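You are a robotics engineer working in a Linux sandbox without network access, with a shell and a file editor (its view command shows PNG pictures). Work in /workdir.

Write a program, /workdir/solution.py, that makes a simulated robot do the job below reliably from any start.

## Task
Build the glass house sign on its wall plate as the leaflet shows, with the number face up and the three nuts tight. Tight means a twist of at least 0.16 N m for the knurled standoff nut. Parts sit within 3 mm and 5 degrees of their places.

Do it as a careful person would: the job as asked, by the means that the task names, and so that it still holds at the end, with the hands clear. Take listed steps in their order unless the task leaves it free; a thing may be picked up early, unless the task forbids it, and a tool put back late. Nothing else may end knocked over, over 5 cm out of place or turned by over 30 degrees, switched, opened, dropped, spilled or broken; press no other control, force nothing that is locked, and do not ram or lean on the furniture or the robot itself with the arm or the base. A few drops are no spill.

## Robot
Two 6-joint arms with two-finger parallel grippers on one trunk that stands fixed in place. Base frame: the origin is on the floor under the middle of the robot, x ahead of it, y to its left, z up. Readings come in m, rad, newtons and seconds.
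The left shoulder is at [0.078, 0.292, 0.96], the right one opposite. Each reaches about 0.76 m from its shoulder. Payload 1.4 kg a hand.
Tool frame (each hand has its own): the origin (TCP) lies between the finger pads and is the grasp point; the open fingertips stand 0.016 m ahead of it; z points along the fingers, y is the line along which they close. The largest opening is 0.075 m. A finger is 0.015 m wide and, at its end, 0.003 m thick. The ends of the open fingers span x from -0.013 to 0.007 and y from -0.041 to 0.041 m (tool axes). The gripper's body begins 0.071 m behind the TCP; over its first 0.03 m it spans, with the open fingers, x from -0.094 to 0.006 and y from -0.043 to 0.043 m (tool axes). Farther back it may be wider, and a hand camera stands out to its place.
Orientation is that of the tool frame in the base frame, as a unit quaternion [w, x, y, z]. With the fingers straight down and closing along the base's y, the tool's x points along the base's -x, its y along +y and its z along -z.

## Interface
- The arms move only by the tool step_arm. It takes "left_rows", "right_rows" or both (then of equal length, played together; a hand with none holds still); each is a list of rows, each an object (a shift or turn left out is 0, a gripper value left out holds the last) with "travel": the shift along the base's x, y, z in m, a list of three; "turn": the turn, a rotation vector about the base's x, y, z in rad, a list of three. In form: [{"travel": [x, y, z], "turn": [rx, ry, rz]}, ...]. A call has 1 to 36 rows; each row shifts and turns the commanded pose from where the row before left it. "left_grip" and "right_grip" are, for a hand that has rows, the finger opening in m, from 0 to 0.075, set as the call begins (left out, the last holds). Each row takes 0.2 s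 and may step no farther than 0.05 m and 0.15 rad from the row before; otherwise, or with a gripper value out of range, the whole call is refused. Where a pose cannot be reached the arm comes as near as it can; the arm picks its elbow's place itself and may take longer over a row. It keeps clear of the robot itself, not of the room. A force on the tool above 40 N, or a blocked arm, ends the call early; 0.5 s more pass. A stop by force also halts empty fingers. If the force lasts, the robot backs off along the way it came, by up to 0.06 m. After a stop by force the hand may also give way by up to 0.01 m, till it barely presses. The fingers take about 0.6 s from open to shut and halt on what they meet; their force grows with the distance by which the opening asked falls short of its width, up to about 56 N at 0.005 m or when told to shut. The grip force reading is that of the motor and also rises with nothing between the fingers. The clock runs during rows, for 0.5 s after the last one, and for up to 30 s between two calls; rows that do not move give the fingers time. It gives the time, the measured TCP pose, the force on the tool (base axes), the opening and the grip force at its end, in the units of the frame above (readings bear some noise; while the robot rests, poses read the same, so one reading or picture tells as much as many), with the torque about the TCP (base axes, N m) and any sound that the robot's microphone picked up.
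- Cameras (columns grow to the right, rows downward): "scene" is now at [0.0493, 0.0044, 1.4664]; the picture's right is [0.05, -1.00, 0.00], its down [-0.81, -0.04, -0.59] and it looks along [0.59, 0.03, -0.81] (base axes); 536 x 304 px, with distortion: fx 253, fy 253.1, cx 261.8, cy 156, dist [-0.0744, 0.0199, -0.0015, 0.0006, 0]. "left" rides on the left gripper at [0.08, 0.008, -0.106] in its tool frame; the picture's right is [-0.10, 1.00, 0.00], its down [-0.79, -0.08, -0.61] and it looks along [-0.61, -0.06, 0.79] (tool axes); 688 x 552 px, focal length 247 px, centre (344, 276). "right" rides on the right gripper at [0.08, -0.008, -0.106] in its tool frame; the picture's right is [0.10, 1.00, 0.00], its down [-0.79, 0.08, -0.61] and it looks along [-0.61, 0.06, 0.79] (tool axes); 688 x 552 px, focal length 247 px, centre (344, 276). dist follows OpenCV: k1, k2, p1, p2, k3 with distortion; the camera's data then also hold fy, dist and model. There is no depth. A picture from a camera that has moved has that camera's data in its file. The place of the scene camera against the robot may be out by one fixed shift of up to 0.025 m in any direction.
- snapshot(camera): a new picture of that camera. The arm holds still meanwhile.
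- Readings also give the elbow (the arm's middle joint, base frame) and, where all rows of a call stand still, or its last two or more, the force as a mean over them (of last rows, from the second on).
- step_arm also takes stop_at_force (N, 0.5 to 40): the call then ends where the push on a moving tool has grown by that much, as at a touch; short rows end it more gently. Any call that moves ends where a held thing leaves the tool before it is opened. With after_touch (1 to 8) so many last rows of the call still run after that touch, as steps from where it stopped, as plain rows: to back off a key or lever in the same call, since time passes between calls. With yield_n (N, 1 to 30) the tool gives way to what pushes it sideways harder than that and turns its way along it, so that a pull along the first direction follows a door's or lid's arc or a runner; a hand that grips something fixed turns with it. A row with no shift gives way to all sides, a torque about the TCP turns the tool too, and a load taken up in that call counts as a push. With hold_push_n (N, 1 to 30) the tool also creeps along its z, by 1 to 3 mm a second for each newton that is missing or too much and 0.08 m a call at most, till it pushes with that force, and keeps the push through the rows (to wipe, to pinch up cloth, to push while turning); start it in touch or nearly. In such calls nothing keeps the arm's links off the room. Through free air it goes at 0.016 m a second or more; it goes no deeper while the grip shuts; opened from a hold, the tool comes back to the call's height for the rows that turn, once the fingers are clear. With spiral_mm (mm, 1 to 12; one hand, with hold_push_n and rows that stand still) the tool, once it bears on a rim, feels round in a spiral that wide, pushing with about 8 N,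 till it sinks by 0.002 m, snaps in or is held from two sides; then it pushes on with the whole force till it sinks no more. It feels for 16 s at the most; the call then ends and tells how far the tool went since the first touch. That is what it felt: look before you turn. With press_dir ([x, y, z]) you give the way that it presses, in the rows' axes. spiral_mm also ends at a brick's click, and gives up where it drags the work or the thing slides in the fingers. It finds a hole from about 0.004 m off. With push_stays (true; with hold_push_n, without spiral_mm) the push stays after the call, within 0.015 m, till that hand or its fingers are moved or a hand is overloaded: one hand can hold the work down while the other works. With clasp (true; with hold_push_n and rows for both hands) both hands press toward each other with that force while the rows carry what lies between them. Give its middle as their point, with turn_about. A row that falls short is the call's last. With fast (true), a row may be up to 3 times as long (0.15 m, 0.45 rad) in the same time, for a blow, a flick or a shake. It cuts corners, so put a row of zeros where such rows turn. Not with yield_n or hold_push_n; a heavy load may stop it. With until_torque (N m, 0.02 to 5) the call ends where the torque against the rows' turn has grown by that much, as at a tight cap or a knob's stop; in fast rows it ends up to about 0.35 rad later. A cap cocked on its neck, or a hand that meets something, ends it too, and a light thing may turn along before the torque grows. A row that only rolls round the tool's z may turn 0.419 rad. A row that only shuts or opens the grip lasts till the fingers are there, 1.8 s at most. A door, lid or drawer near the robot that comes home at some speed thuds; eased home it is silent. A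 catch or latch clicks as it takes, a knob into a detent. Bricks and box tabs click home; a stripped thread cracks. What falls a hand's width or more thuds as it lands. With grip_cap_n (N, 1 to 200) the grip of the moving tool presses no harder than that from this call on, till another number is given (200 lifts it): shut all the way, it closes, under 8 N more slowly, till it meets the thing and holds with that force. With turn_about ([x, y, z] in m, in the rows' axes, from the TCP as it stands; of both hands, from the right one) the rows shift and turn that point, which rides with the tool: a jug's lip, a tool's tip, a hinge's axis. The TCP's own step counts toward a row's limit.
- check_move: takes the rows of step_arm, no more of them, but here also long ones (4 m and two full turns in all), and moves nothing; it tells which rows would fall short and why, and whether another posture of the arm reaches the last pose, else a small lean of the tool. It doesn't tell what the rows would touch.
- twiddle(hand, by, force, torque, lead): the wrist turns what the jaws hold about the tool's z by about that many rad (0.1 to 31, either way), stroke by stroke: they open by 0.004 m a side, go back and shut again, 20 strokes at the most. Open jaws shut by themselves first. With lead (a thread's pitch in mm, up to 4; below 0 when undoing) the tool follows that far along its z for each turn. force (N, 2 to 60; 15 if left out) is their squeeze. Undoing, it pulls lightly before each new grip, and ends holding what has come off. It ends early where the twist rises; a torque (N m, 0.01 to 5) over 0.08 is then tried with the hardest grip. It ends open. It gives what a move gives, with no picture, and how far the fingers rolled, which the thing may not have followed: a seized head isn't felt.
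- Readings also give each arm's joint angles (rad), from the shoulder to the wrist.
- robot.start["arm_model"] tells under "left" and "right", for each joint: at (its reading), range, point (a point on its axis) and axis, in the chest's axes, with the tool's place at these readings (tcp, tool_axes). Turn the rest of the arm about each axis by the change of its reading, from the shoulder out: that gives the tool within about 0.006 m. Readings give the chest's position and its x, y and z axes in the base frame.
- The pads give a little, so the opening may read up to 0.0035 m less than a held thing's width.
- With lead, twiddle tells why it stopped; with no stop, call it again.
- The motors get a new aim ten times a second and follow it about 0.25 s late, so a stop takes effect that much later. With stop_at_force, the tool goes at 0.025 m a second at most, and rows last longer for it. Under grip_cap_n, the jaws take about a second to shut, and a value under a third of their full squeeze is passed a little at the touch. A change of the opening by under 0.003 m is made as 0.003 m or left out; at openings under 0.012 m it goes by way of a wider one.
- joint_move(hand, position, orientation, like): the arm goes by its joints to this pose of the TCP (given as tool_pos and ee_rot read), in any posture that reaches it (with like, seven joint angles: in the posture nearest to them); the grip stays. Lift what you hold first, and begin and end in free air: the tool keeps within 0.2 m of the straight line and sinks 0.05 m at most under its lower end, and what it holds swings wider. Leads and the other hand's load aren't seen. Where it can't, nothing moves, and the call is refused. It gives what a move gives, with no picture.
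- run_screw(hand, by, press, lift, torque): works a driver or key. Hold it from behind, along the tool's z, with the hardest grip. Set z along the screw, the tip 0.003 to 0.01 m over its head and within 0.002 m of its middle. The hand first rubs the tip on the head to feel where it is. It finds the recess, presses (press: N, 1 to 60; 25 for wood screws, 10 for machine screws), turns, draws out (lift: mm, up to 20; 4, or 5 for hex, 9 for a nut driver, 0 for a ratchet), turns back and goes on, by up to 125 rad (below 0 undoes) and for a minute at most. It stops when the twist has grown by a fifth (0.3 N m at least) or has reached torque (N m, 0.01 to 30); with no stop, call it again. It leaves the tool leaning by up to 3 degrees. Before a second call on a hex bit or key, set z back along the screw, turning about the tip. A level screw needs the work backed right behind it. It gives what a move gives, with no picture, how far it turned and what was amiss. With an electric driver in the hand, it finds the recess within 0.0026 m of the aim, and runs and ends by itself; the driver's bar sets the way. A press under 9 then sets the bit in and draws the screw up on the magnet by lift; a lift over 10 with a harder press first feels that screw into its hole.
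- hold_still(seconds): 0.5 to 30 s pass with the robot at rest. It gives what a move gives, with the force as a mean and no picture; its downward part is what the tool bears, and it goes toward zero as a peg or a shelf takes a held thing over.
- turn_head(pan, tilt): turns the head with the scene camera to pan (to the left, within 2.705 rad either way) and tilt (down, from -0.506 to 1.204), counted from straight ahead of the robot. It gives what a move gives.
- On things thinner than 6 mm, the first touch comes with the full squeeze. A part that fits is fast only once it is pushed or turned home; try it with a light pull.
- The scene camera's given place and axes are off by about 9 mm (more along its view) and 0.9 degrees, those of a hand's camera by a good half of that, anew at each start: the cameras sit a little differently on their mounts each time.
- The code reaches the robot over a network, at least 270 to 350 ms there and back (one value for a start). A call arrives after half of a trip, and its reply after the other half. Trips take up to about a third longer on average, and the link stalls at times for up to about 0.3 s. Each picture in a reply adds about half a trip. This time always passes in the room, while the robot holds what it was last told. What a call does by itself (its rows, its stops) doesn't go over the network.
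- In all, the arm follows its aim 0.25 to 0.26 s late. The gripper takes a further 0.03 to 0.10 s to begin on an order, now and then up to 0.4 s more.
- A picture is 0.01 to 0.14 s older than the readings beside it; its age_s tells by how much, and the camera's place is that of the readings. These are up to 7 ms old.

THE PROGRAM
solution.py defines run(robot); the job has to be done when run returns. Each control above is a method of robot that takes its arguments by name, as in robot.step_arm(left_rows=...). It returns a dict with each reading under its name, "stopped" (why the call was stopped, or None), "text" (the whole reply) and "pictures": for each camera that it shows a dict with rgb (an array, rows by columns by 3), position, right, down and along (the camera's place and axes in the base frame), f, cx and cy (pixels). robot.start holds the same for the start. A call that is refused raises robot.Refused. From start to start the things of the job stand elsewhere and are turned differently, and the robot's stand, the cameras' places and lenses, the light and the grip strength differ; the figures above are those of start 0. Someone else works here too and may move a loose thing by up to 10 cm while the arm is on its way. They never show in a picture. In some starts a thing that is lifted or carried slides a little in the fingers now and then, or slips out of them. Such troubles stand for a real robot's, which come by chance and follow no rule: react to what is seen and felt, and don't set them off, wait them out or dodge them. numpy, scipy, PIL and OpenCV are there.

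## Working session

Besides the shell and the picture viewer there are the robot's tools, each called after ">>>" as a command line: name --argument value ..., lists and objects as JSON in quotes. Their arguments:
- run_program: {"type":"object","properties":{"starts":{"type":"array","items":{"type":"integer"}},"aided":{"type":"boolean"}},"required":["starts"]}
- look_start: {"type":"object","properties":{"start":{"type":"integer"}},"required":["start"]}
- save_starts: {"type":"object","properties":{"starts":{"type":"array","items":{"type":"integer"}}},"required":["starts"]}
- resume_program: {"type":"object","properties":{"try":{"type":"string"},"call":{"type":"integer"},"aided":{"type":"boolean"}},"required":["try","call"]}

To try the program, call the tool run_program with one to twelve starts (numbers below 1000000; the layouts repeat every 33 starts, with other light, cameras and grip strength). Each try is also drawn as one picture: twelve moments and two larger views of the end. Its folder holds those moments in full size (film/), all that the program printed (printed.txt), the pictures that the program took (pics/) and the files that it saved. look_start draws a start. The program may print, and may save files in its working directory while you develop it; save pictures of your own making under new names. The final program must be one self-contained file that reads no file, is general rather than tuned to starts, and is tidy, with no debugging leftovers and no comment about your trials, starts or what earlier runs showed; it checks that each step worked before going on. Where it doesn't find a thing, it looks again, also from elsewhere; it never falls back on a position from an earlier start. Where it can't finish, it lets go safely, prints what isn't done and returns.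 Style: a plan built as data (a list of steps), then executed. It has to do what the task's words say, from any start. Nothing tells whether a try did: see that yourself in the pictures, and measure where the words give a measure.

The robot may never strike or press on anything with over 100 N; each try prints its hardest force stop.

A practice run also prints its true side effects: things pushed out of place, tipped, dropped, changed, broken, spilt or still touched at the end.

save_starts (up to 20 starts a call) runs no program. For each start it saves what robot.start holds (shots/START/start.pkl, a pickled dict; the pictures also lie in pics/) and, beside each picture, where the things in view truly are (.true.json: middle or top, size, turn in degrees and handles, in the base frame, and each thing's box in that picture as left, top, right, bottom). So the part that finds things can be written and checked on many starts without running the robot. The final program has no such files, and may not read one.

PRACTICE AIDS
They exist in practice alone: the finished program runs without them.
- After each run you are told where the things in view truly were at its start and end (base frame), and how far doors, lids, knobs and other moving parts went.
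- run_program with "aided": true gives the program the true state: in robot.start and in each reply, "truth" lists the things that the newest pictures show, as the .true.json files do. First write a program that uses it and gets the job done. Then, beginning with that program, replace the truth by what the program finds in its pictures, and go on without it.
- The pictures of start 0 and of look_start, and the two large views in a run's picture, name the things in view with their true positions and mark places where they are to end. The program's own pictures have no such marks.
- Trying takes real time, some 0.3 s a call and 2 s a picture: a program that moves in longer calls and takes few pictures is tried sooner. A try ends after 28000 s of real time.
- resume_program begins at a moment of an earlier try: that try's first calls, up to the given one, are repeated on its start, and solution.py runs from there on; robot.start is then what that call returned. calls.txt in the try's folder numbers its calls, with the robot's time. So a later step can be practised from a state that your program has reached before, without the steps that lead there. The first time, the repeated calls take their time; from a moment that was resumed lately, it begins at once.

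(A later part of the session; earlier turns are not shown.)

```bash
cd /workdir; sed -n 420,575p job.py
```

```text
    def lower(self, arm, part, over, holes, height, enough, short):
        """Lowers a held part toward a height with a light touch, till it seems low enough.

        over gives the tool's pose for a height of the part; holes are pairs of a point on the part and its stud.
        Leaning fingers creep forward as they press, so the aim is short of the stud."""
        drop, ahead = self.misses(part, holes)[1].mean() - height, unit(arm.tool.pose.R[:, 2] * [1, 1, 0])
        for _ in range(4):
            move = over(self.misses(part, holes)[1].mean()).minus(arm.tool.pose) * np.repeat([0.85, 0.6], 3)
            self.nudge(arm, move - slide(drop * Z + short * ahead), gain=0)
            off, heights = self.misses(part, holes)
            self.report("down", part, holes)  # DEV
            if heights.max() < enough or off > 0.003:
                break
            drop = 0.0018

    def report(self, what, part, holes):  # DEV
        place = self.plate.world().inv() @ part.world()  # DEV
        note("  " + what, *[fmt(place(point) - STUDS[stud]) for point, stud in holes], truth(self, part) if what != "down" else "")  # DEV
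  # DEV
    def thread(self, arm, part, over, holes, sunk):
        """Gets a held part so far down over the studs' tips. Where it stays on top of them, it is turned a little and tried again."""
        top = STUD_TOP + FOOT[part.name]
        plain = self.watch(arm, part, tag="over")
        for twist, short in zip((0, 0, 4, -8, 12, -16, 20, -24, 12, 0), cycle((0.001, 0.0016, 0.0005))):
            part.pose = part.pose @ Pose(R=rot(np.radians(twist) * Z))
            self.move(arm, straight(arm.tool.pose, over(top + 0.005)), gain=0.7)
            for _ in range(4):
                plain, before = self.watch(arm, part, tag="aim"), plain
                if not plain and not before and part.name in SMALL:
                    raise Trouble(f"the {part.name} can't be made out in the fingers")
                self.report("aim", part, holes)  # DEV
                off, heights = self.misses(part, holes)
                if off < 0.0018 and np.ptp(heights) < 0.003:
                    break
                self.nudge(arm, over(top + 0.004).minus(arm.tool.pose) * np.repeat([0.85, 0.6], 3))
            self.lower(arm, part, over, holes, top - 0.0045, top - sunk - 0.0005, short * (part.name in SMALL))
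            if self.misses(part, holes)[1].max() < top - 0.001:
                self.watch(arm, part, tag="fed")
                self.report("fed", part, holes)  # DEV
                off, heights = self.misses(part, holes)
                if heights.max() < top - sunk and off < (0.002 if len(holes) == 1 else 0.004):
                    return
            self.rise(arm, 0.012, gain=0.7)
            self.plate.doubt = self.plate.doubt + resting(0.5, 0.5)
        raise Trouble(f"the {part.name} doesn't go over the stud")

    def slip_on(self, kind, stud):
        """Sees to it that a barrel, a bush or a nut is on a stud, first setting it upright if it has fallen over."""
        for _ in range(6):
            self.gather()
            if self.mounted(kind, stud):
                return
            part = next(p for p in self.parts if p.name == kind and p.stud is None)
            plan = self.plan_grasp(part, stud) if part.axis()[2] > 0.7 else None
            if plan:
                self.carry(part, stud, *plan)
                return
            arm, R, opening, put = self.plan_shift(part)
            self.pick(arm, part, R, opening)
            self.put_down(arm, part, put)
        raise Trouble(f"the {kind} doesn't come to stand")

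    def carry(self, part, stud, arm, pitch, take, put, release):
        """Takes an upright part and puts it on a stud, while the other hand's camera watches from the side."""
        kind, other, R = part.name, self.other(arm), facing(put, pitch)
        note("plan", kind, stud, arm.side, pitch, round(take), round(put), release)  # DEV
        self.pick(arm, part, facing(take, pitch))

        def over(height):
            upright = rot(np.cross(R @ part.pose.R[:, 2], Z)) @ R
            return arm.eased(Pose(self.stud(stud, height) - upright @ part.pose.p, upright), self.stud(stud, height))

        top = STUD_TOP + FOOT[kind]
        watch = self.watch_pose(arm, [over(top + 0.02), over(top - 0.02)], self.stud(stud, STUD_TOP), 0.045)
        self.travel({arm: over(top + 0.018), other: watch}, {other: OPEN})
        self.thread(arm, part, over, [(0 * X, stud)], 0.0014 if kind == "nut" else 0.0025)
        if kind == "nut":
            self.move(arm, swing(arm.tool.pose, self.stud(stud, STUD_TOP), FIRST_TURN))
        else:
            self.move(arm, straight(arm.tool.pose, over(release), 0.008))
        self.mount(part, stud, THREAD_TOP if kind == "nut" else SEAT[kind])
        self.rise(arm, 0.025, grip=AJAR, pause=3)
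        self.plate.doubt = self.plate.doubt + resting(0.5, 0.5)
        part.doubt = part.doubt + spread([0, 0, 1], 0)
        views = self.look([arm, other], {part: [lattice((slide(Z), 0.004, 0.001))]}, tag="done")
        note("  done", fmt(part.pose.p - STUDS[stud]), "%.2f" % (agreement(views, [part]) or 0), truth(self, part), truth(self, self.plate), fmt(self.plate.pose.minus(Pose())))  # DEV
        self.expect(part, views, 0.45 if kind == "nut" else 0.3)
        if kind not in TWO_ENDED:
            self.mount(part, stud, SEAT[kind])

    def rim_room(self, arm, disc, place, hold):
        """How much room the arm has for a hold on a disc at this place, and the way out from it in the tool's axes."""
        arm.load = (WEIGHT[disc.name], hold.inv().p)
        room = arm.room([place @ hold, shifted(place @ hold, 0.06 * Z)], -0.05)
        arm.load = NO_LOAD
        rim = hold.inv()(disc.cloud())
        if room < -0.05 or gap(self.hand(arm, RIM_AJAR), rim) < 0.003 or self.clearance(arm, place @ hold, RIM_AJAR, [disc]) < 0.003:
            return -1, None
        best = (-1, None)
        for angle in np.radians([0, 30, -30, 60, -60]):
            way = hold.R.T @ rot(angle * Z) @ unit(hold([-0.003, 0, 0.008]) * [1, 1, 0])
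            out = next((d * way for d in np.arange(0.03, 0.075, 0.004) if gap(self.hand(arm, 0), rim - d * way) > 0.011), None)
            if out is not None and all(self.clearance(arm, place @ hold @ Pose(f * out), RIM_AJAR, [disc]) > 0.003 for f in (1, 0.5)):
                best = max(best, (min(room, arm.room([place @ hold @ Pose(out)]), 0.08), out), key=lambda item: item[0])
        return best

    def plan_disc(self, disc):
        """Chooses a hand and a hold on a disc's rim that serve both where it lies and over the studs.

        Where none does, the plan is to turn the disc first where it lies."""
        places = {height: Pose(self.plate.world()(height * Z)) for height in RELEASE[disc.name]}
        places["here"], (low, high) = Pose(disc.world().p), RELEASE[disc.name]
        angle = heading(self.plate.world().R[:, 0]) - heading(disc.world().R[:, 0])

        def hold(yaw, aside, roll):
            R, inward = facing(yaw, 90, roll), rot(np.radians(yaw + aside) * Z) @ X
            return Pose(HEIGHT[disc.name] / 2 * Z - (RADIUS[disc.name] - 0.014) * inward - R @ [-0.003, 0, 0.008], R)

        @lru_cache(None)
        def room(place, arm, *how):
            return self.rim_room(arm, disc, places[place], hold(*how))

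        def awkward(choice):
            arm, yaw, aside, _ = choice
            across = (places["here"].p[1] - places[low].p[1]) * arm.sign < -0.05
            return abs(yaw - np.mean([arm.bearing(places[end].p) for end in ("here", low)])) / 30 + abs(aside) / 25 + 2 * across

        choices = sorted(product(self.arms, range(-85, 86, 5), range(-100, 101, 10), (-90, 90)), key=awkward)

        def find(end, by, spare):
            for arm, yaw, *how in choices:
                start, stop = ("here", arm, yaw, *how), (end, arm, yaw + 5 * round(by / 5), *how)
                if room(*stop)[0] > spare and room(*start)[0] > spare:
                    note("   hold", end, round(by), arm.side, yaw, *how, "%.2f %.2f" % (room(*start)[0], room(*stop)[0]))  # DEV
                    pose = disc.world().inv() @ places["here"] @ hold(yaw, *how)
                    return DiscPlan(arm, pose, room(*start)[1], room(*stop)[1], *((None, by) if end == "here" else (end, None)))
            return None

        turns = (15, -15, 30, -30, 45, -45, 60, -60) if disc.parent is self.board else ()
        for spare, end, firsts in ((0.07, low, [0]), (0.04, low, [0]), (0.07, low, turns), (0.05, high, [0, *turns]), (0.04, low, turns),
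                                   (0.015, low, [0]), (0.015, high, [0]), (0.015, low, turns), (-0.04, low, [0]), (-0.04, high, [0])):
            for first in firsts:
                plan = find(end, angle - first, spare)
                if plan and first:
                    plan = find("here", first, spare) or find("here", 15 * np.sign(first), spare)
                if plan:
                    return plan
        raise Trouble(f"no hand can take the {disc.name} disc to the studs")

    def disc(self, kind):
        return next(part for part in self.parts if part.name == kind)

    def lay_disc(self, kind):
        """Sees to it that a disc lies on the barrels."""
        self.gather()
        disc = self.disc(kind)
```

```bash
cd /workdir; cat cell.py
```

```text
from find import *
from devlog import *  # DEV

TRAVEL_HEIGHT = 0.147
# How far before and above a point the fingertips stand for a close look at it, and the hand's pitch; the best first.
PEERS = [(0, 0.05, 28), (0.02, 0.06, 38), (0.05, 0.09, 42), (0.09, 0.09, 40), (0.09, 0.14, 45), (0.14, 0.11, 40), (0.19, 0.13, 40)]


class Trouble(Exception):
    """A step has not worked."""


def apex_at(point, R):
    """The tool pose that has the fingertips' lowest corner at a point."""
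    return Pose(point - R @ [np.clip(-0.001 - 0.028 * R[2, 0], -0.008, 0.006), 0, 0.016], R)


def shifted(pose, by):
    return Pose(pose.p + by, pose.R)


def straight(a, b, step=0.012):
    """Poses on the straight way from a to b."""
    d = b.minus(a)
    n = int(max(np.linalg.norm(d[:3]) / step, np.linalg.norm(d[3:]) / 0.2)) + 1
    return [a.moved(d * (i + 1) / n) for i in range(n)]


def swing(pose, axis, angle):
    """Poses on the way round an upright axis, by so many degrees."""
    n = int(abs(angle) / 7.5) + 1
    return [Pose(axis, rot(np.radians(angle) * (i + 1) / n * Z)) @ Pose(-axis) @ pose for i in range(n)]


def gap(solids, points):
    """How far the points keep from the convex solids."""
    return min(outside(solid, points).min() for solid in solids)


class Cell:
    """The robot, its model of the work place, and the means to move and to look."""

    def __init__(self, robot):
        self.robot = robot
        self.arms = [Arm(robot.start, side) for side in ("left", "right")]
        self.board = Body("board", Pose(MAT_TOP * Z), None, board_shapes())
        self.plate = Body("plate", Pose(PLATE_PLACE), self.board, plate_shapes(), resting(1, 0.7))
        self.parts = [Part(kind, Pose(rest_place(kind, i)), self.board) for kind in RADIUS for i in range(1 if kind in POSTS else 3)]
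        self.lost = []

    def things(self):
        return [self.board, self.plate] + self.parts

    def bodies(self):
        return self.things() + [arm.tool for arm in self.arms]

    def other(self, arm):
        return self.arms[arm is self.arms[0]]

    def held(self, arm):
        return [part for part in self.parts if part.parent is arm.tool]

    def lose(self, part):
        """Takes a part out of the model till it is found again."""
        part.hand_over(self.board, part.doubt)
        self.parts.remove(part)
        self.lost.append(part)

    def hand(self, arm, opening):
        return gripper_shapes(round(opening, 3)) + arm.fittings

    def cloud(self, arm):
        """Points on the hand and on what it holds, in the tool's frame."""
        return np.concatenate([s.cloud for s in self.hand(arm, 0.05)] + [part.pose(part.cloud()) for part in self.held(arm)])

    def clearance(self, arm, pose, opening, skip=()):
        """How far the hand at this pose keeps from the things on the table."""
        solids = self.hand(arm, opening)
        corners, least, cloud = pose(np.concatenate([s.cloud for s in solids])), 1.0, []
        for body in self.things():
            if body not in skip and body.parent not in [a.tool for a in self.arms]:
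                place = body.world()
                least = min(least, gap(body.solids(), place.inv()(corners)))
                cloud.append(place(body.cloud()))
        return min(least, gap(solids, pose.inv()(np.concatenate(cloud))))

    def apart(self, poses):
        """How far the two hands at these poses keep from each other, with what they hold."""
        return min(gap(self.hand(arm, 0.05), (poses[arm].inv() @ poses[self.other(arm)])(self.cloud(self.other(arm)))) for arm in poses)

    def play(self, aims, grips=None, gain=0.0, wait=0, **options):
        """Sends joint aims to the arms. Tells whether they were played to their end."""
        rows = {arm: arm.rows(a) for arm, a in aims.items()}
        count = max(len(r) for r in rows.values()) + wait
        ways = {arm: a[-1] - ([arm.aim] + a)[-2] for arm, a in aims.items()}
        for first in range(0, count, 36):
            call = dict(options)
            for arm in aims:
                call[arm.side + "_rows"] = (rows[arm] + [{}] * (count - len(rows[arm])))[first:first + 36]
                if grips and arm in grips:
                    call[arm.side + "_grip"] = grips[arm]
            reply = self.robot.step_arm(**call)
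            for arm in self.arms:
                arm.read(reply)
            if reply["stopped"] or "out of reach" in reply["text"]:
                self.come_to_rest(aims, "left the tool" in reply["text"])
                return False
        for arm in aims:
            arm.aim = aims[arm][-1]
            arm.learn(ways[arm], gain)
        return True

    def come_to_rest(self, arms, slipped):
        """Waits for these arms after a stop, which has left their aims where they stood."""
        reply = self.robot.hold_still(seconds=0.5)
        for arm in arms:
            arm.load = NO_LOAD if slipped else arm.load
            arm.read(reply)
            arm.aim = arm.q - arm.sag(arm.q)
        for part in (part for arm in arms for part in self.held(arm) if slipped):
            self.lose(part)
            raise Trouble(f"the {part.name} has slipped out of the fingers")

    def route(self, arm, poses, q):
        path = []
        for pose in poses:
            q, room = arm.solve(pose, q)
            if room < -0.1:
                note("unreachable", pose.p, q)  # DEV
                raise Trouble(f"the {arm.side} hand can't reach {np.round(pose.p, 2)}")
            path.append(q)
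        return path

    def move(self, arm, poses, grip=None, pause=0, pace=0.02, **options):
        """Takes an arm through these tool poses, after a pause of so many rows in which the fingers may work."""
        aims = [arm.aim] * pause + arm.aims(self.route(arm, poses, arm.now()), pace)
        return self.play({arm: aims}, None if grip is None else {arm: grip}, **options)

    def nudge(self, arm, move, gain=0.4):
        """Makes a small move of the tool from where it stands."""
        aim = arm.nudged(move)
        rows = int(np.linalg.norm(move[:3]) / 0.0035) + 1
        return self.play({arm: list(np.linspace(arm.aim, aim, rows + 1)[1:])}, gain=gain)

    def unload(self, arm):
        """Lets what a hand carries sink onto its support."""
        aim, arm.load = arm.aim + arm.sag(arm.q), NO_LOAD
        self.play({arm: list(np.linspace(arm.aim, aim, 4)[1:])})

    def settle(self, arm, pose, within, tries=6):
        """Nudges the tool to within so many m of a pose (along x, y and z), as far as the readings tell."""
        misses = []  # DEV
        for _ in range(tries):
            miss = pose.minus(arm.tool.pose)
            misses.append(fmt(miss[:3]))  # DEV
            if (np.abs(miss[:3]) < within).all() or not self.nudge(arm, miss * np.repeat([0.85, 0.4], 3)):
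                break
        note("  settle", arm.side, *misses)  # DEV

    def rise(self, arm, height, **options):
        """Takes a hand straight up."""
        self.move(arm, straight(arm.tool.pose, arm.eased(shifted(arm.tool.pose, height * Z), arm.tool.pose.p)), **options)

    def grip(self, arm, opening, wait=2, **options):
        return self.play({arm: [arm.aim]}, {arm: opening}, wait=wait, **options)

    def raised(self, arm, q):
        """Joint angles near q at which the hand and its load pass over everything on the board."""
        pose = arm.chain(q)[0]
        short = self.board.pose.p[2] + TRAVEL_HEIGHT + 0.004 * arm.load[0] - pose(self.cloud(arm))[:, 2].min()
        home = unit((arm.pivots[0] - pose.p) * [1, 1, 0])
        for back in np.arange(0, 0.1, 0.01) if short > 0 else ():
            higher, room = arm.solve(shifted(pose, short * Z + back * home), q)
            if room > 0.01:
                return higher
        return q

    def overhead(self, arm, goal):
        """Joint angles that lead straight up, across and straight down to a tool pose."""
        first, last = arm.now(), self.route(arm, [goal], NEUTRAL)[0]
        if np.abs(last - first).max() < 0.02:
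            return [last]
        path = []
        for q in (first, last):
            low, high = arm.chain(q)[0], arm.chain(self.raised(arm, q))[0]
            path.append([q] + [arm.solve(pose, q)[0] for pose in straight(low, high, 0.04)])
        across = np.linspace(path[0][-1], path[1][-1], int(np.abs(path[0][-1] - path[1][-1]).max() / 0.35) + 2)[1:-1]
        path = path[0] + [self.raised(arm, q) for q in across] + path[1][::-1]
        return [q for q, before in zip(path[1:], path) if np.abs(q - before).max() > 1e-3]

    def staggered(self, goals, pace):
        """Aims that take both hands to their goals, one waiting for the other if need be, and whether they keep well apart."""
        ways = [[arm.aim] + arm.aims(self.overhead(arm, goals[arm]), pace) for arm in self.arms]
        cargo = [np.concatenate([[0 * X]] + [part.pose(part.cloud()) for part in self.held(arm)])[::3] for arm in self.arms]
        left, right = ([arm.balls(q, points) for q in way] for arm, way, points in zip(self.arms, ways, cargo))
        gaps = np.array([[(cdist(a, b) - r[:, None] - s).min() for b, s in right] for a, r in left])
        enough = min(0.06, gaps[0, 0], gaps[-1, -1]) - 0.005

        def least(waits):
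            rows = [np.clip(np.arange(sum(gaps.shape)) - wait, 0, n - 1) for wait, n in zip(waits, gaps.shape)]
            return min(gaps[tuple(rows)].min(), enough)

        waits = max(((n * first, n * (1 - first)) for n in range(max(gaps.shape)) for first in (0, 1)), key=least)
        if any(waits) or least(waits) < enough: note("  stagger", waits, "%.0f %.0f %.0f" % (least((0, 0)) * 1e3, least(waits) * 1e3, enough * 1e3))  # DEV
        return {arm: way[:1] * wait + way[1:] for arm, way, wait in zip(self.arms, ways, waits)}, least(waits) >= enough

    def travel(self, goals, grips=None, pace=0.042):
        """Takes both hands over the work to these poses, by way of their parks where they would get in each other's way."""
        def go(aims, grips):
            if not self.play(aims, grips, gain=0.8, wait=1):
                raise Trouble("a hand was stopped on its way")

        aims, apart = self.staggered(goals, pace)
        if not apart:
            go(self.staggered({arm: arm.tool.pose if self.held(arm) else self.park(arm) for arm in self.arms}, pace)[0], None)
            aims = self.staggered(goals, pace)[0]
        go(aims, grips)

    def park(self, arm):
        return Pose([0.33, 0.37 * arm.sign, self.board.pose.p[2] + 0.24], facing(0, 35))

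    def visit(self, arm, pose, grip=None):
        """Takes one hand to a pose, and the other out of its way."""
        self.travel({arm: pose, self.other(arm): self.park(self.other(arm))}, None if grip is None else {arm: grip})

    def picture(self, camera):
        return Picture(self.robot.snapshot(camera=camera)["pictures"][camera])

    def locate(self, view, tool):
        """Fits a hand's pose to its picture, searching the wider the less is known of it."""
        pose, doubt = tool.pose, tool.doubt
        reach = min(36, 3000 * np.sqrt(np.diag(doubt)[:3].max()))
        trials = [(reach, 0 * X)] + [(max(reach, 24), reach / 1800 * way) for way in (0 * X, X, -X, Y, -Y, Z, -Z)]
        results = []
        for reach, shift in trials:
            tool.pose = shifted(pose, shift)
            if reach > 6:
                aim_camera(view, tool, reach)
            fit([view], {tool: (pose, doubt * (4 if results else 1))}, (9, 6, 4, 3) if reach > 12 else (5, 3))
            results.append(((agreement([view]) or 0) - 0.12 * bool(results), tool.pose))
            if results[-1][0] > (0.5 if reach > 12 else 0.36):
                break
        if len(results) > 1: note("  trials", *["%.2f" % r[0] for r in results])  # DEV
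        tool.pose = max(results, key=lambda result: result[0])[1]
        if tool.pose is not results[0][1]:
            tool.doubt = 4 * doubt

    def follow(self, views, body, moves):
        """Finds a body that may have made these moves. A small part in the fingers is easily mixed up with what is behind it,
        so it has to fit plainly better at its new place."""
        before = body.pose
        for some in moves:
            scan(views, body, some, toll=0.1)
        after = body.pose
        if np.abs(after.minus(before)).max() > 1e-6:
            options = [(after, 25 * body.doubt), (before, 4 * body.doubt)]
            wary = body.name in SMALL and body.parent not in self.things()
            moved = not wary or snugness(views, body, *options[0]) > snugness(views, body, *options[1]) + 0.125
            note("  moved" if moved else "  stays", body.name, fmt(after.minus(before)))  # DEV
            body.pose, body.doubt = options[0 if moved else 1]

    def look(self, arms, seek=None, tag=""):
        """Takes pictures with these hands and fits their poses and those of the things in view.

        seek gives, for some bodies, the moves by which they may have left the model's place."""
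        views = [View(self.picture(arm.side), arm.camera, self.bodies()) for arm in arms]
        record(self, "state", tag, len(arms))  # DEV
        expected = {arm.tool: arm.tool.pose for arm in arms}
        for arm, view in zip(arms, views):
            self.locate(view, arm.tool)
        for body, moves in (seek or {}).items():
            self.follow(views, body, moves)
        in_view = {view.bodies[i] for view in views for i in view.owner} | {self.plate}
        priors = {tool: (pose, tool.doubt) for tool, pose in expected.items()}
        priors.update({body: (body.pose, body.doubt) for body in self.things()[1:] if body in in_view or body in (seek or ())})
        cov = fit(views, priors, (4, 3, 2, 2), swell=0.5)
        record(self, "fitted", tag, len(arms), views, priors, seek)  # DEV
        for body in priors:
            floor = spread(0.05, 0.01) if body in expected else spread(0.25, 0.25)
            body.doubt = cov[body] + np.minimum(floor, np.diag(np.maximum(np.diag(body.doubt - cov[body]), 0)))
        for arm, view in zip(arms, views):
            share = agreement([view]) or 0
            if share < 0.25:
                arm.tool.pose = expected[arm.tool]
                raise Trouble(f"the {arm.side} camera doesn't make out the board")
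            if share > 0.33:
                arm.sighted()
        return views

    def kept(self, views):
        """These views with the hands fixed where they now are, for use after they have moved on."""
        hands = [Body(arm.side, arm.tool.pose, None, arm.tool.shapes) for arm in self.arms]
        return [View(view.picture, Body("camera", view.camera.world()), self.things() + hands) for view in views]

    def look_out(self, x, y, z, yaw, pitch):
        """Looks with both hands, the left from this place over the board and the right from its mirror image."""
        goals = {arm: arm.drawn_in(apex_at(self.board.pose([x, y * arm.sign, z]), facing(yaw * arm.sign, pitch))) for arm in self.arms}
        self.travel(goals, {arm: OPEN for arm in self.arms})
        return self.kept(self.look(self.arms, tag="out"))

    def peer(self, point):
        """Looks down on a point from close by, with each hand that gets there."""
        views = []
        for arm in sorted(self.arms, key=lambda a: np.linalg.norm(a.tool.pose.p - point)):
            for (back, up, pitch), aside in product(PEERS, (0, 25, -25)):
                R = facing(arm.bearing(point) - arm.sign * aside, pitch)
                pose = apex_at(point + up * Z - back * unit(R[:, 2] * [1, 1, 0]), R)
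                sight = View(None, Body("camera", pose @ arm.camera.pose), [self.board])
                if arm.room([pose], 0.05) > 0.05 and self.clearance(arm, pose, OPEN) > 0.02 and sight.clear(point[None])[0]:
                    self.visit(arm, pose, OPEN)
                    views += self.kept(self.look([arm], tag="peer"))
                    break
        return views
```

```bash
cd /workdir; cat vis.py
```

```text
from collections import namedtuple
from functools import cached_property, lru_cache
from itertools import cycle, product

import cv2
import numpy as np
from scipy.ndimage import gaussian_filter1d
from scipy.spatial import ConvexHull
from scipy.spatial.distance import cdist
from scipy.spatial.transform import Rotation

X, Y, Z = np.eye(3)


def rot(w):
    """Rotation matrix of a rotation vector."""
    return cv2.Rodrigues(np.asarray(w, float))[0]


def rotvec(R):
    """Rotation vector of a rotation matrix."""
    s = np.array([R[2, 1] - R[1, 2], R[0, 2] - R[2, 0], R[1, 0] - R[0, 1]]) / 2
    c, n = (np.trace(R) - 1) / 2, np.linalg.norm(s)
    if c < -0.9:
        return cv2.Rodrigues(R)[0].ravel()
    return s * (np.arctan2(n, c) / n if n > 1e-12 else 1.0)


def unit(v):
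    return v / np.maximum(np.linalg.norm(v, axis=-1, keepdims=True), 1e-12)


class Pose:
    """A rigid placement: rotation R and position p."""

    def __init__(self, p=(0, 0, 0), R=None):
        self.p, self.R = np.array(p, float), np.eye(3) if R is None else R

    def __matmul__(self, other):
        return Pose(self.p + self.R @ other.p, self.R @ other.R)

    def __call__(self, points):
        return np.asarray(points, float) @ self.R.T + self.p

    def inv(self):
        return Pose(-self.R.T @ self.p, self.R.T)

    def moved(self, d):
        """Shifted by d[:3] and turned about its own origin by d[3:], in the parent's axes."""
        return Pose(self.p + d[:3], rot(d[3:]) @ self.R if len(d) > 3 else self.R)

    def minus(self, other):
        return np.r_[self.p - other.p, rotvec(self.R @ other.R.T)]


class Picture:
    """A camera picture with its lens model."""

    def __init__(self, data):
        self.img = data["rgb"].astype(np.float32) / 255
        self.f = np.array([data["f"], data.get("fy", data["f"])])
        self.c = np.array([data["cx"], data["cy"]]) - 0.5
        self.dist = data.get("dist")
        u, _, vt = np.linalg.svd(np.c_[data["right"], data["down"], data["along"]])
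        self.given = Pose(data["position"], u @ vt)

    def project(self, pc):
        xy = pc[..., :2] / np.maximum(pc[..., 2:], 1e-3)
        if self.dist is not None:
            k1, k2, p1, p2, k3 = self.dist
            x, y = xy[..., 0], xy[..., 1]
            r2 = np.minimum(x * x + y * y, 3.0)
            g = 1 + r2 * (k1 + r2 * (k2 + r2 * k3))
            xy = np.stack([x * g + 2 * p1 * x * y + p2 * (r2 + 2 * x * x),
                           y * g + p1 * (r2 + 2 * y * y) + 2 * p2 * x * y], -1)
        return xy * self.f + self.c

    def inside(self, uv, margin=3):
        h, w = self.img.shape[:2]
        return ((uv > margin) & (uv < np.array([w, h]) - 1 - margin)).all(-1)

    def sample(self, uv, img=None):
        uv = uv.astype(np.float32)
        return cv2.remap(self.img if img is None else img, uv[..., 0], uv[..., 1],
                         cv2.INTER_LINEAR, borderMode=cv2.BORDER_REPLICATE)

    @cached_property
    def gradients(self):
        """The slopes of the colours along rows and columns, relative to the brightness there."""
        level = 0.15 + cv2.GaussianBlur(self.img.mean(2), (0, 0), 2)
        soft = cv2.GaussianBlur(self.img, (0, 0), 1.2)
        return [cv2.Sobel(soft, cv2.CV_32F, *d, scale=1 / 8) / level[..., None] for d in ((1, 0), (0, 1))]


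# How the colour changes from outside an edge to its inside; ANY takes every change.
ANY, LIGHT, DARK, WOOD, MAT, GREEN, MINT, PALE = range(8)
CONTRAST = np.array([[0, 0, 0], [.33, .34, .33], [-.33, -.34, -.33], [1.0, .1, -.7],
                     [-.9, -.3, .6], [-1.2, .5, .1], [-.4, 1.0, -.1], [-.2, .2, 1.0]])


class Edges:
    """Points on edges, with the step to the next point, the outward way and the kind of contrast."""

    def __init__(self, points, step, out, kind):
        self.points = points
        self.step, self.out = np.broadcast_to(step, points.shape), np.broadcast_to(out, points.shape)
        self.kind = np.broadcast_to(kind, len(points))

    def __getitem__(self, keep):
        return Edges(self.points[keep], self.step[keep], self.out[keep], self.kind[keep])

    @staticmethod
    def join(items):
        return Edges(*(np.concatenate([getattr(e, k) for e in items]) for k in ("points", "step", "out", "kind")))


def line(a, b, out, kind, trim=0.001):
    a, b = np.array(a, float), np.array(b, float)
    way, length = unit(b - a), np.linalg.norm(b - a)
    n = max(1, int((length - 2 * trim) / 0.001))
    along = trim + (np.arange(n) + 0.5) * (length - 2 * trim) / n
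    return Edges(a + along[:, None] * way, way * (length - 2 * trim) / n, np.array(out, float), kind)


def circle(radius, centre=(0, 0, 0), kind=ANY, arc=(0, 2 * np.pi)):
    n = max(6, int((arc[1] - arc[0]) * max(radius, 0.005) / 0.001))
    a = arc[0] + (np.arange(n) + 0.5) * (arc[1] - arc[0]) / n
    out = np.c_[np.cos(a), np.sin(a), 0 * a]
    return Edges(radius * out + centre, np.cross(Z, out) * radius * (arc[1] - arc[0]) / n, out, kind)


class Prism:
    """An upright convex solid between two heights. Its rims give edges where they form its outline."""

    def __init__(self, rim, z0, z1, kind, top=True, bottom=True):
        self.rim, self.z0, self.z1, self.kind = rim, z0, z1, kind
        self.caps = [(z, way) for z, way, used in ((z1, 1, top), (z0, -1, bottom)) if used]
        some = rim[::max(1, len(rim.points) // 18)]
        walls = np.c_[some.out, -(some.out * some.points).sum(1)]
        self.planes = np.r_[walls, [[0, 0, 1, -z1], [0, 0, -1, z0]]]
        self.cloud = np.concatenate([rim.points[::5] + z * Z for z in np.linspace(z0, z1, int((z1 - z0) / 0.008) + 2)])

    def edges(self, eye):
        faces = ((eye - self.rim.points) * self.rim.out).sum(1) > 0
        found = self.sides(eye)
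        for z, way in self.caps:
            e = self.rim[faces != ((eye[2] - z) * way > 0)]
            found.append(Edges(e.points + z * Z, e.step, e.out + way * Z, self.kind))
        return found

    def sides(self, eye):
        return []


class Cylinder(Prism):
    def __init__(self, radius, z0, z1, kind, at=(0, 0), **more):
        self.radius, self.at = radius, np.array([at[0], at[1], 0.0])
        super().__init__(circle(radius, self.at), z0, z1, kind, **more)

    def sides(self, eye):
        d = (eye - self.at)[:2]
        if np.hypot(*d) <= self.radius or self.z1 - self.z0 < 0.0035:
            return []
        angles = np.arctan2(d[1], d[0]) + np.array([-1, 1]) * np.arccos(self.radius / np.hypot(*d))
        outs = np.c_[np.cos(angles), np.sin(angles), [0, 0]]
        return [line(self.at + self.radius * o + self.z0 * Z, self.at + self.radius * o + self.z1 * Z,
                     o, self.kind, 0.0007) for o in outs]


class Block(Prism):
    """A prism over a polygon whose corners run anticlockwise; they may be rounded."""

    def __init__(self, corners, z0, z1, kind, rounding=0.0, **more):
        self.corners = np.c_[corners, np.zeros(len(corners))]
        ends = np.roll(self.corners, -1, 0)
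        self.outs = np.cross(unit(ends - self.corners), Z)
        self.rounding, rim = rounding, []
        for a, b, before, out in zip(self.corners, ends, np.roll(self.outs, 1, 0), self.outs):
            if rounding:
                start = np.arctan2(before[1], before[0])
                rim.append(circle(rounding, a, arc=(start, start + np.arccos(before @ out))))
            rim.append(line(a + rounding * out, b + rounding * out, out, kind, 0 if rounding else 0.002))
        super().__init__(Edges.join(rim), z0, z1, kind, **more)

    def sides(self, eye):
        if self.rounding or self.z1 - self.z0 < 0.01:
            return []
        faces = ((eye - self.corners) * self.outs).sum(1) > 0
        return [line(self.corners[i] + self.z0 * Z, self.corners[i] + self.z1 * Z,
                     self.outs[i] + self.outs[i - 1], self.kind, 0.003)
                for i in range(len(faces)) if faces[i] != faces[i - 1]]


class Marks:
    """Fixed edges, seen only from the side that they face, if one is given."""
    planes = None

    def __init__(self, edges, facing=None):
        self.fixed, self.facing = edges, facing

    def edges(self, eye):
        if self.facing is None:
            return [self.fixed]
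        return [self.fixed[unit(eye - self.fixed.points) @ self.facing > 0.2]]


class Lump:
    """A convex solid that is in the way but gives no edges."""

    def __init__(self, points):
        self.cloud, self.planes = points, np.unique(ConvexHull(points).equations.round(7), axis=0)

    def edges(self, eye):
        return []


class Body:
    """A frame that rides on its parent and carries shapes."""

    def __init__(self, name, pose, parent=None, shapes=(), doubt=None):
        self.name, self.pose, self.parent, self.shapes, self.doubt = name, pose, parent, list(shapes), doubt

    def hand_over(self, parent, doubt):
        """Lets the body ride on another parent from now on."""
        self.pose, self.parent, self.doubt = parent.world().inv() @ self.world(), parent, doubt

    def solids(self):
        return [shape for shape in self.shapes if shape.planes is not None]

    def cloud(self):
        return np.concatenate([shape.cloud for shape in self.solids()])

    def world(self):
        return self.parent.world() @ self.pose if self.parent else self.pose

    def chain(self):
        return [self] + (self.parent.chain() if self.parent else [])


def outside(solid, points):
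    """How far these points lie outside a convex solid."""
    return (points @ solid.planes[:, :3].T + solid.planes[:, 3]).max(1)


def hidden(eye, points, planes, slack=0.0008):
    """Which points a convex solid hides from the eye."""
    start = planes[:, :3] @ eye + planes[:, 3] + slack
    rate = (points - eye) @ planes[:, :3].T
    t = -start / np.where(np.abs(rate) < 1e-12, 1e-12, rate)
    enter = np.where(rate < 0, t, 0).max(1)
    leave = np.where(rate >= 0, t, 1).min(1)
    return enter < leave


class View:
    """A picture, the body that is its camera, and the bodies to be seen in it."""

    def __init__(self, picture, camera, bodies):
        self.picture, self.camera, self.bodies = picture, camera, list(bodies)

    def pixels(self, points):
        return self.picture.project(self.camera.world().inv()(points))

    def clear(self, points):
        """Which of these world points no solid hides."""
        seen, eye = np.ones(len(points), bool), self.camera.world().p
        for body in self.bodies:
            back = body.world().inv()
            for shape in body.solids():
                if seen.any():
                    seen[seen] = ~hidden(back(eye), back(points[seen]), shape.planes)
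        return seen

    def sample(self, spacing=2.5, only=None):
        """Picks the model's visible edge points, evenly spaced in the picture, and closer on small things."""
        cam = self.camera.world()
        picked, owner = [circle(0.01)[:0]], [np.zeros(0, int)]
        for i, body in enumerate(self.bodies):
            to_cam = cam.inv() @ body.world()
            eye = to_cam.inv().p
            found = [e for shape in body.shapes for e in shape.edges(eye)] if only is None or body in only else []
            if not found:
                continue
            e = Edges.join(found)
            pc = to_cam(e.points)
            uv = self.picture.project(pc)
            ok = (pc[:, 2] > 0.02) & self.picture.inside(uv, 6)
            length = np.linalg.norm(self.picture.project(to_cam(e.points + e.step)) - uv, axis=1) * ok
            pace = np.clip(length.sum() / 80, 0.4 * spacing, spacing)
            ok &= np.diff(np.floor(np.cumsum(np.minimum(length, pace)) / pace), prepend=0) > 0
            picked.append(e[ok])
            owner.append(np.full(ok.sum(), i))
        self.edges, self.owner = Edges.join(picked), np.concatenate(owner)
        seen = self.clear(self.placed(self.edges.points))
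        self.edges, self.owner = self.edges[seen], self.owner[seen]
        self.uv = self.pixels(self.placed(self.edges.points))
        way = unit(self.pixels(self.placed(self.edges.points + 0.1 * self.edges.step)) - self.uv)
        out = self.pixels(self.placed(self.edges.points + 1e-4 * self.edges.out)) - self.uv
        self.normal = np.c_[way[:, 1], -way[:, 0]]
        self.normal *= np.where((self.normal * out).sum(1) < 0, -1, 1)[:, None]
        # Close to the camera a small error spans many pixels, so misfits are counted in coarser units there.
        self.grain = np.clip(0.22 / np.linalg.norm(self.placed(self.edges.points) - cam.p, axis=1), 1, 3)[:, None]

    def placed(self, points):
        result = np.empty_like(points)
        for i in np.unique(self.owner):
            result[self.owner == i] = self.bodies[i].world()(points[self.owner == i])
        return result

    def search(self, reach):
        """Finds, for each model point, the picture's edge within reach along its normal."""
        self.sample()
        if not len(self.uv):
            self.found, self.weight = self.uv, np.zeros(0)
            return
        offsets = np.arange(-np.ceil(reach) - 3, np.ceil(reach) + 3.1, 0.5)
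        along = self.uv[:, None] + offsets[None, :, None] * (self.normal * self.grain)[:, None]
        side = np.c_[-self.normal[:, 1], self.normal[:, 0]][:, None]
        profile = sum(self.picture.sample(along + t * side) for t in (-1, 0, 1)) / 3

        def strength(values):
            slope = -2 * gaussian_filter1d(values, 1.6, axis=1, order=1, mode="nearest")
            signed = np.einsum("nsc,nc->ns", slope, CONTRAST[self.edges.kind])
            return np.where((self.edges.kind == ANY)[:, None], np.linalg.norm(slope, axis=2) / 1.73, signed)

        g = strength(profile) / (0.15 + profile.mean((1, 2)))[:, None]
        peak = (g >= np.roll(g, 1, 1)) & (g > np.roll(g, -1, 1)) & (np.abs(offsets) <= reach)
        score = np.where(peak, np.sqrt(np.clip(g, 0, 0.2)) * np.exp(-0.5 * (offsets / (0.8 * reach)) ** 2), 0)
        best, rows = np.clip(score.argmax(1), 3, len(offsets) - 4), np.arange(len(g))
        self.weight = np.where(score.max(1) > 0, np.clip((g[rows, best] - 0.02) / 0.05, 0, 1), 0)
        # Blur is even in linear light, so the edge's exact place is taken there.
        g = strength(profile ** 2.2)
        best = best - 1 + g[rows[:, None], best[:, None] + np.arange(-1, 2)].argmax(1)
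        a, b, c = g[rows, best - 1], g[rows, best], g[rows, best + 1]
        offset = offsets[best] + 0.25 * np.clip((a - c) / np.minimum(a - 2 * b + c, -1e-9), -2, 2)
        self.found = self.uv + offset[:, None] * self.normal * self.grain

    def misfit(self):
        return ((self.found - self.pixels(self.placed(self.edges.points))) * self.normal / self.grain).sum(1)

    def slopes(self, free):
        """How far each edge point moves along its normal for small moves of the free bodies."""
        points = self.placed(self.edges.points)
        uv = self.pixels(points)
        pull = np.stack([((self.pixels(points + 1e-6 * a) - uv) * self.normal).sum(1) / 1e-6 for a in (X, Y, Z)], 1) / self.grain
        J = np.zeros((len(points), 6 * len(free)))
        for k, body in enumerate(free):
            sign = np.array([body in b.chain() for b in self.bodies], float)[self.owner] - (body in self.camera.chain())
            if not sign.any():
                continue
            axes = body.parent.world().R if body.parent else np.eye(3)
            J[:, 6 * k:6 * k + 3] = sign[:, None] * pull @ axes
            J[:, 6 * k + 3:6 * k + 6] = sign[:, None] * np.cross(points - body.world().p, pull) @ axes
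        return J

    def hits(self, bodies=None):
        """For each edge point of these bodies, whether it lies on an edge of the picture."""
        mine = np.array([bodies is None or b in bodies for b in self.bodies])[self.owner]
        return ((self.weight > 0.2) & (np.abs(self.misfit()) < 1.2))[mine]


def spread(shift, turn):
    """A covariance from standard deviations in mm and degrees (one value, or one for each axis)."""
    return np.diag(np.r_[np.broadcast_to(shift, 3) * 1e-3, np.radians(np.broadcast_to(turn, 3))] ** 2)


def resting(shift, turn=0.02):
    """The doubt (mm, degrees) in the pose of a thing that lies flat on its support."""
    return spread([shift, shift, 0.02], [0.02, 0.02, turn])


def fit(views, priors, reaches=(5, 3, 2, 2), swell=0.0):
    """Moves the bodies in priors ({body: (pose, covariance)}) till the model's edges lie on the pictures'.

    Returns the covariance of each."""
    free = list(priors)
    stiff = [np.linalg.inv(priors[b][1]) for b in free]
    for reach in reaches:
        for view in views:
            view.search(reach)
        for scale in (0.5 * reach, 0.35 * reach, 0.3 * reach):
            H, g = np.zeros((6 * len(free),) * 2), np.zeros(6 * len(free))
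            for k, body in enumerate(free):
                H[6 * k:6 * k + 6, 6 * k:6 * k + 6] = stiff[k]
                g[6 * k:6 * k + 6] = stiff[k] @ priors[body][0].minus(body.pose)
            for view in views:
                if len(view.weight):
                    r, J = view.misfit(), view.slopes(free)
                    w = view.weight / (1 + (r / scale) ** 2) ** 2 / (0.45 * reach) ** 2
                    H, g = H + J.T @ (w[:, None] * J), g + J.T @ (w * r)
                    # Blur and shading swell or shrink each outline a little, so its size tells nothing of its distance.
                    for i in np.unique(view.owner) if swell else ():
                        own = w * (view.owner == i)
                        share = 1 / (own.sum() + 1 / swell ** 2)
                        H, g = H - share * np.outer(own @ J, own @ J), g - share * (own @ J) * (own @ r)
            step = np.linalg.solve(H, g)
            for k, body in enumerate(free):
                body.pose = body.pose.moved(step[6 * k:6 * k + 6])
    cov = np.linalg.inv(H)
    return {b: cov[6 * k:6 * k + 6, 6 * k:6 * k + 6] for k, b in enumerate(free)}


def lattice(*axes):
    """All sums of one move from each axis. An axis is (direction, span, step); a direction has six numbers."""
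    lines = [np.outer(np.arange(-round(span / step), round(span / step) + 1) * step, way) for way, span, step in axes]
    return np.array([np.sum(moves, 0) for moves in product(*lines)])


def slide(way):
    return np.r_[way, 0, 0, 0]


def turn(way):
    return np.r_[0, 0, 0, way]


def scan(views, body, moves, pivot=None, spacing=3.0, toll=0.0):
    """Gives the body the one of these moves (world axes, turns about the pivot) that best lays the model on the pictures.

    Any move at all pays the toll, and the longest a little more. Returns the score, of which 1 is the most."""
    pivot = body.world().p if pivot is None else pivot
    R = Rotation.from_rotvec(moves[:, 3:]).as_matrix()
    shift = pivot + moves[:, :3] - R @ pivot
    score, count = np.zeros(len(moves)), 0
    for view in views:
        carried = body in view.camera.chain()
        view.sample(spacing, [b for b in view.bodies if (body in b.chain()) != carried])
        if not len(view.uv):
            continue
        points, kind = view.placed(view.edges.points), view.edges.kind
        for part in np.array_split(np.arange(len(moves)), len(moves) * len(points) // 200000 + 1):
            if carried:
                uv = view.pixels((points - shift[part, None]) @ R[part])
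            else:
                uv = view.pixels(points @ R[part].transpose(0, 2, 1) + shift[part, None])
            slope = sum(view.picture.sample(uv, g) * n[:, None] for g, n in zip(view.picture.gradients, view.normal.T))
            strength = np.where(kind == ANY, np.linalg.norm(slope, axis=2) / 1.73, -(slope * CONTRAST[kind]).sum(2))
            score[part] += (np.tanh(strength / 0.06) * view.picture.inside(uv)).sum(1)
        count += len(points)
    score = score / max(count, 20)
    length = np.linalg.norm(moves / np.maximum(np.abs(moves).max(0), 1e-9), axis=1)
    best = (score - toll * ((length > 0) + 0.3 * length)).argmax()
    if count:
        moved = Pose(shift[best], R[best]) @ body.world()
        body.pose = body.parent.world().inv() @ moved if body.parent else moved
    return score[best]


def aim_camera(view, body, reach):
    """Turns the body that carries the camera so that the model falls on the picture, from up to reach pixels off."""
    cam, pixel = view.camera.world(), 1 / view.picture.f[0]
    right, down, along = (turn(axis) for axis in cam.R.T)
    for span, step, roll in ((reach, 3, 0.1 * reach), (3, 1.5, 1.5)):
        score = scan([view], body, lattice((right, span * pixel, step * pixel), (down, span * pixel, step * pixel),
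                                           (along, np.radians(roll), np.radians(step / 2))), cam.p, 7)
    return score


def snugness(views, body, pose, doubt):
    """How well a body agrees with the pictures, on average, once it is fitted from a pose."""
    body.pose = pose
    fit(views, {body: (pose, doubt)}, (4, 3, 2, 2), swell=0.5)
    return np.mean([agreement([view], [body]) or 0 for view in views])


def agreement(views, bodies=None):
    """The share of the bodies' edge points that lie on an edge of the pictures; None where too little is in view."""
    good = np.concatenate([view.hits(bodies) for view in views])
    return good.mean() if len(good) >= 12 else None
```

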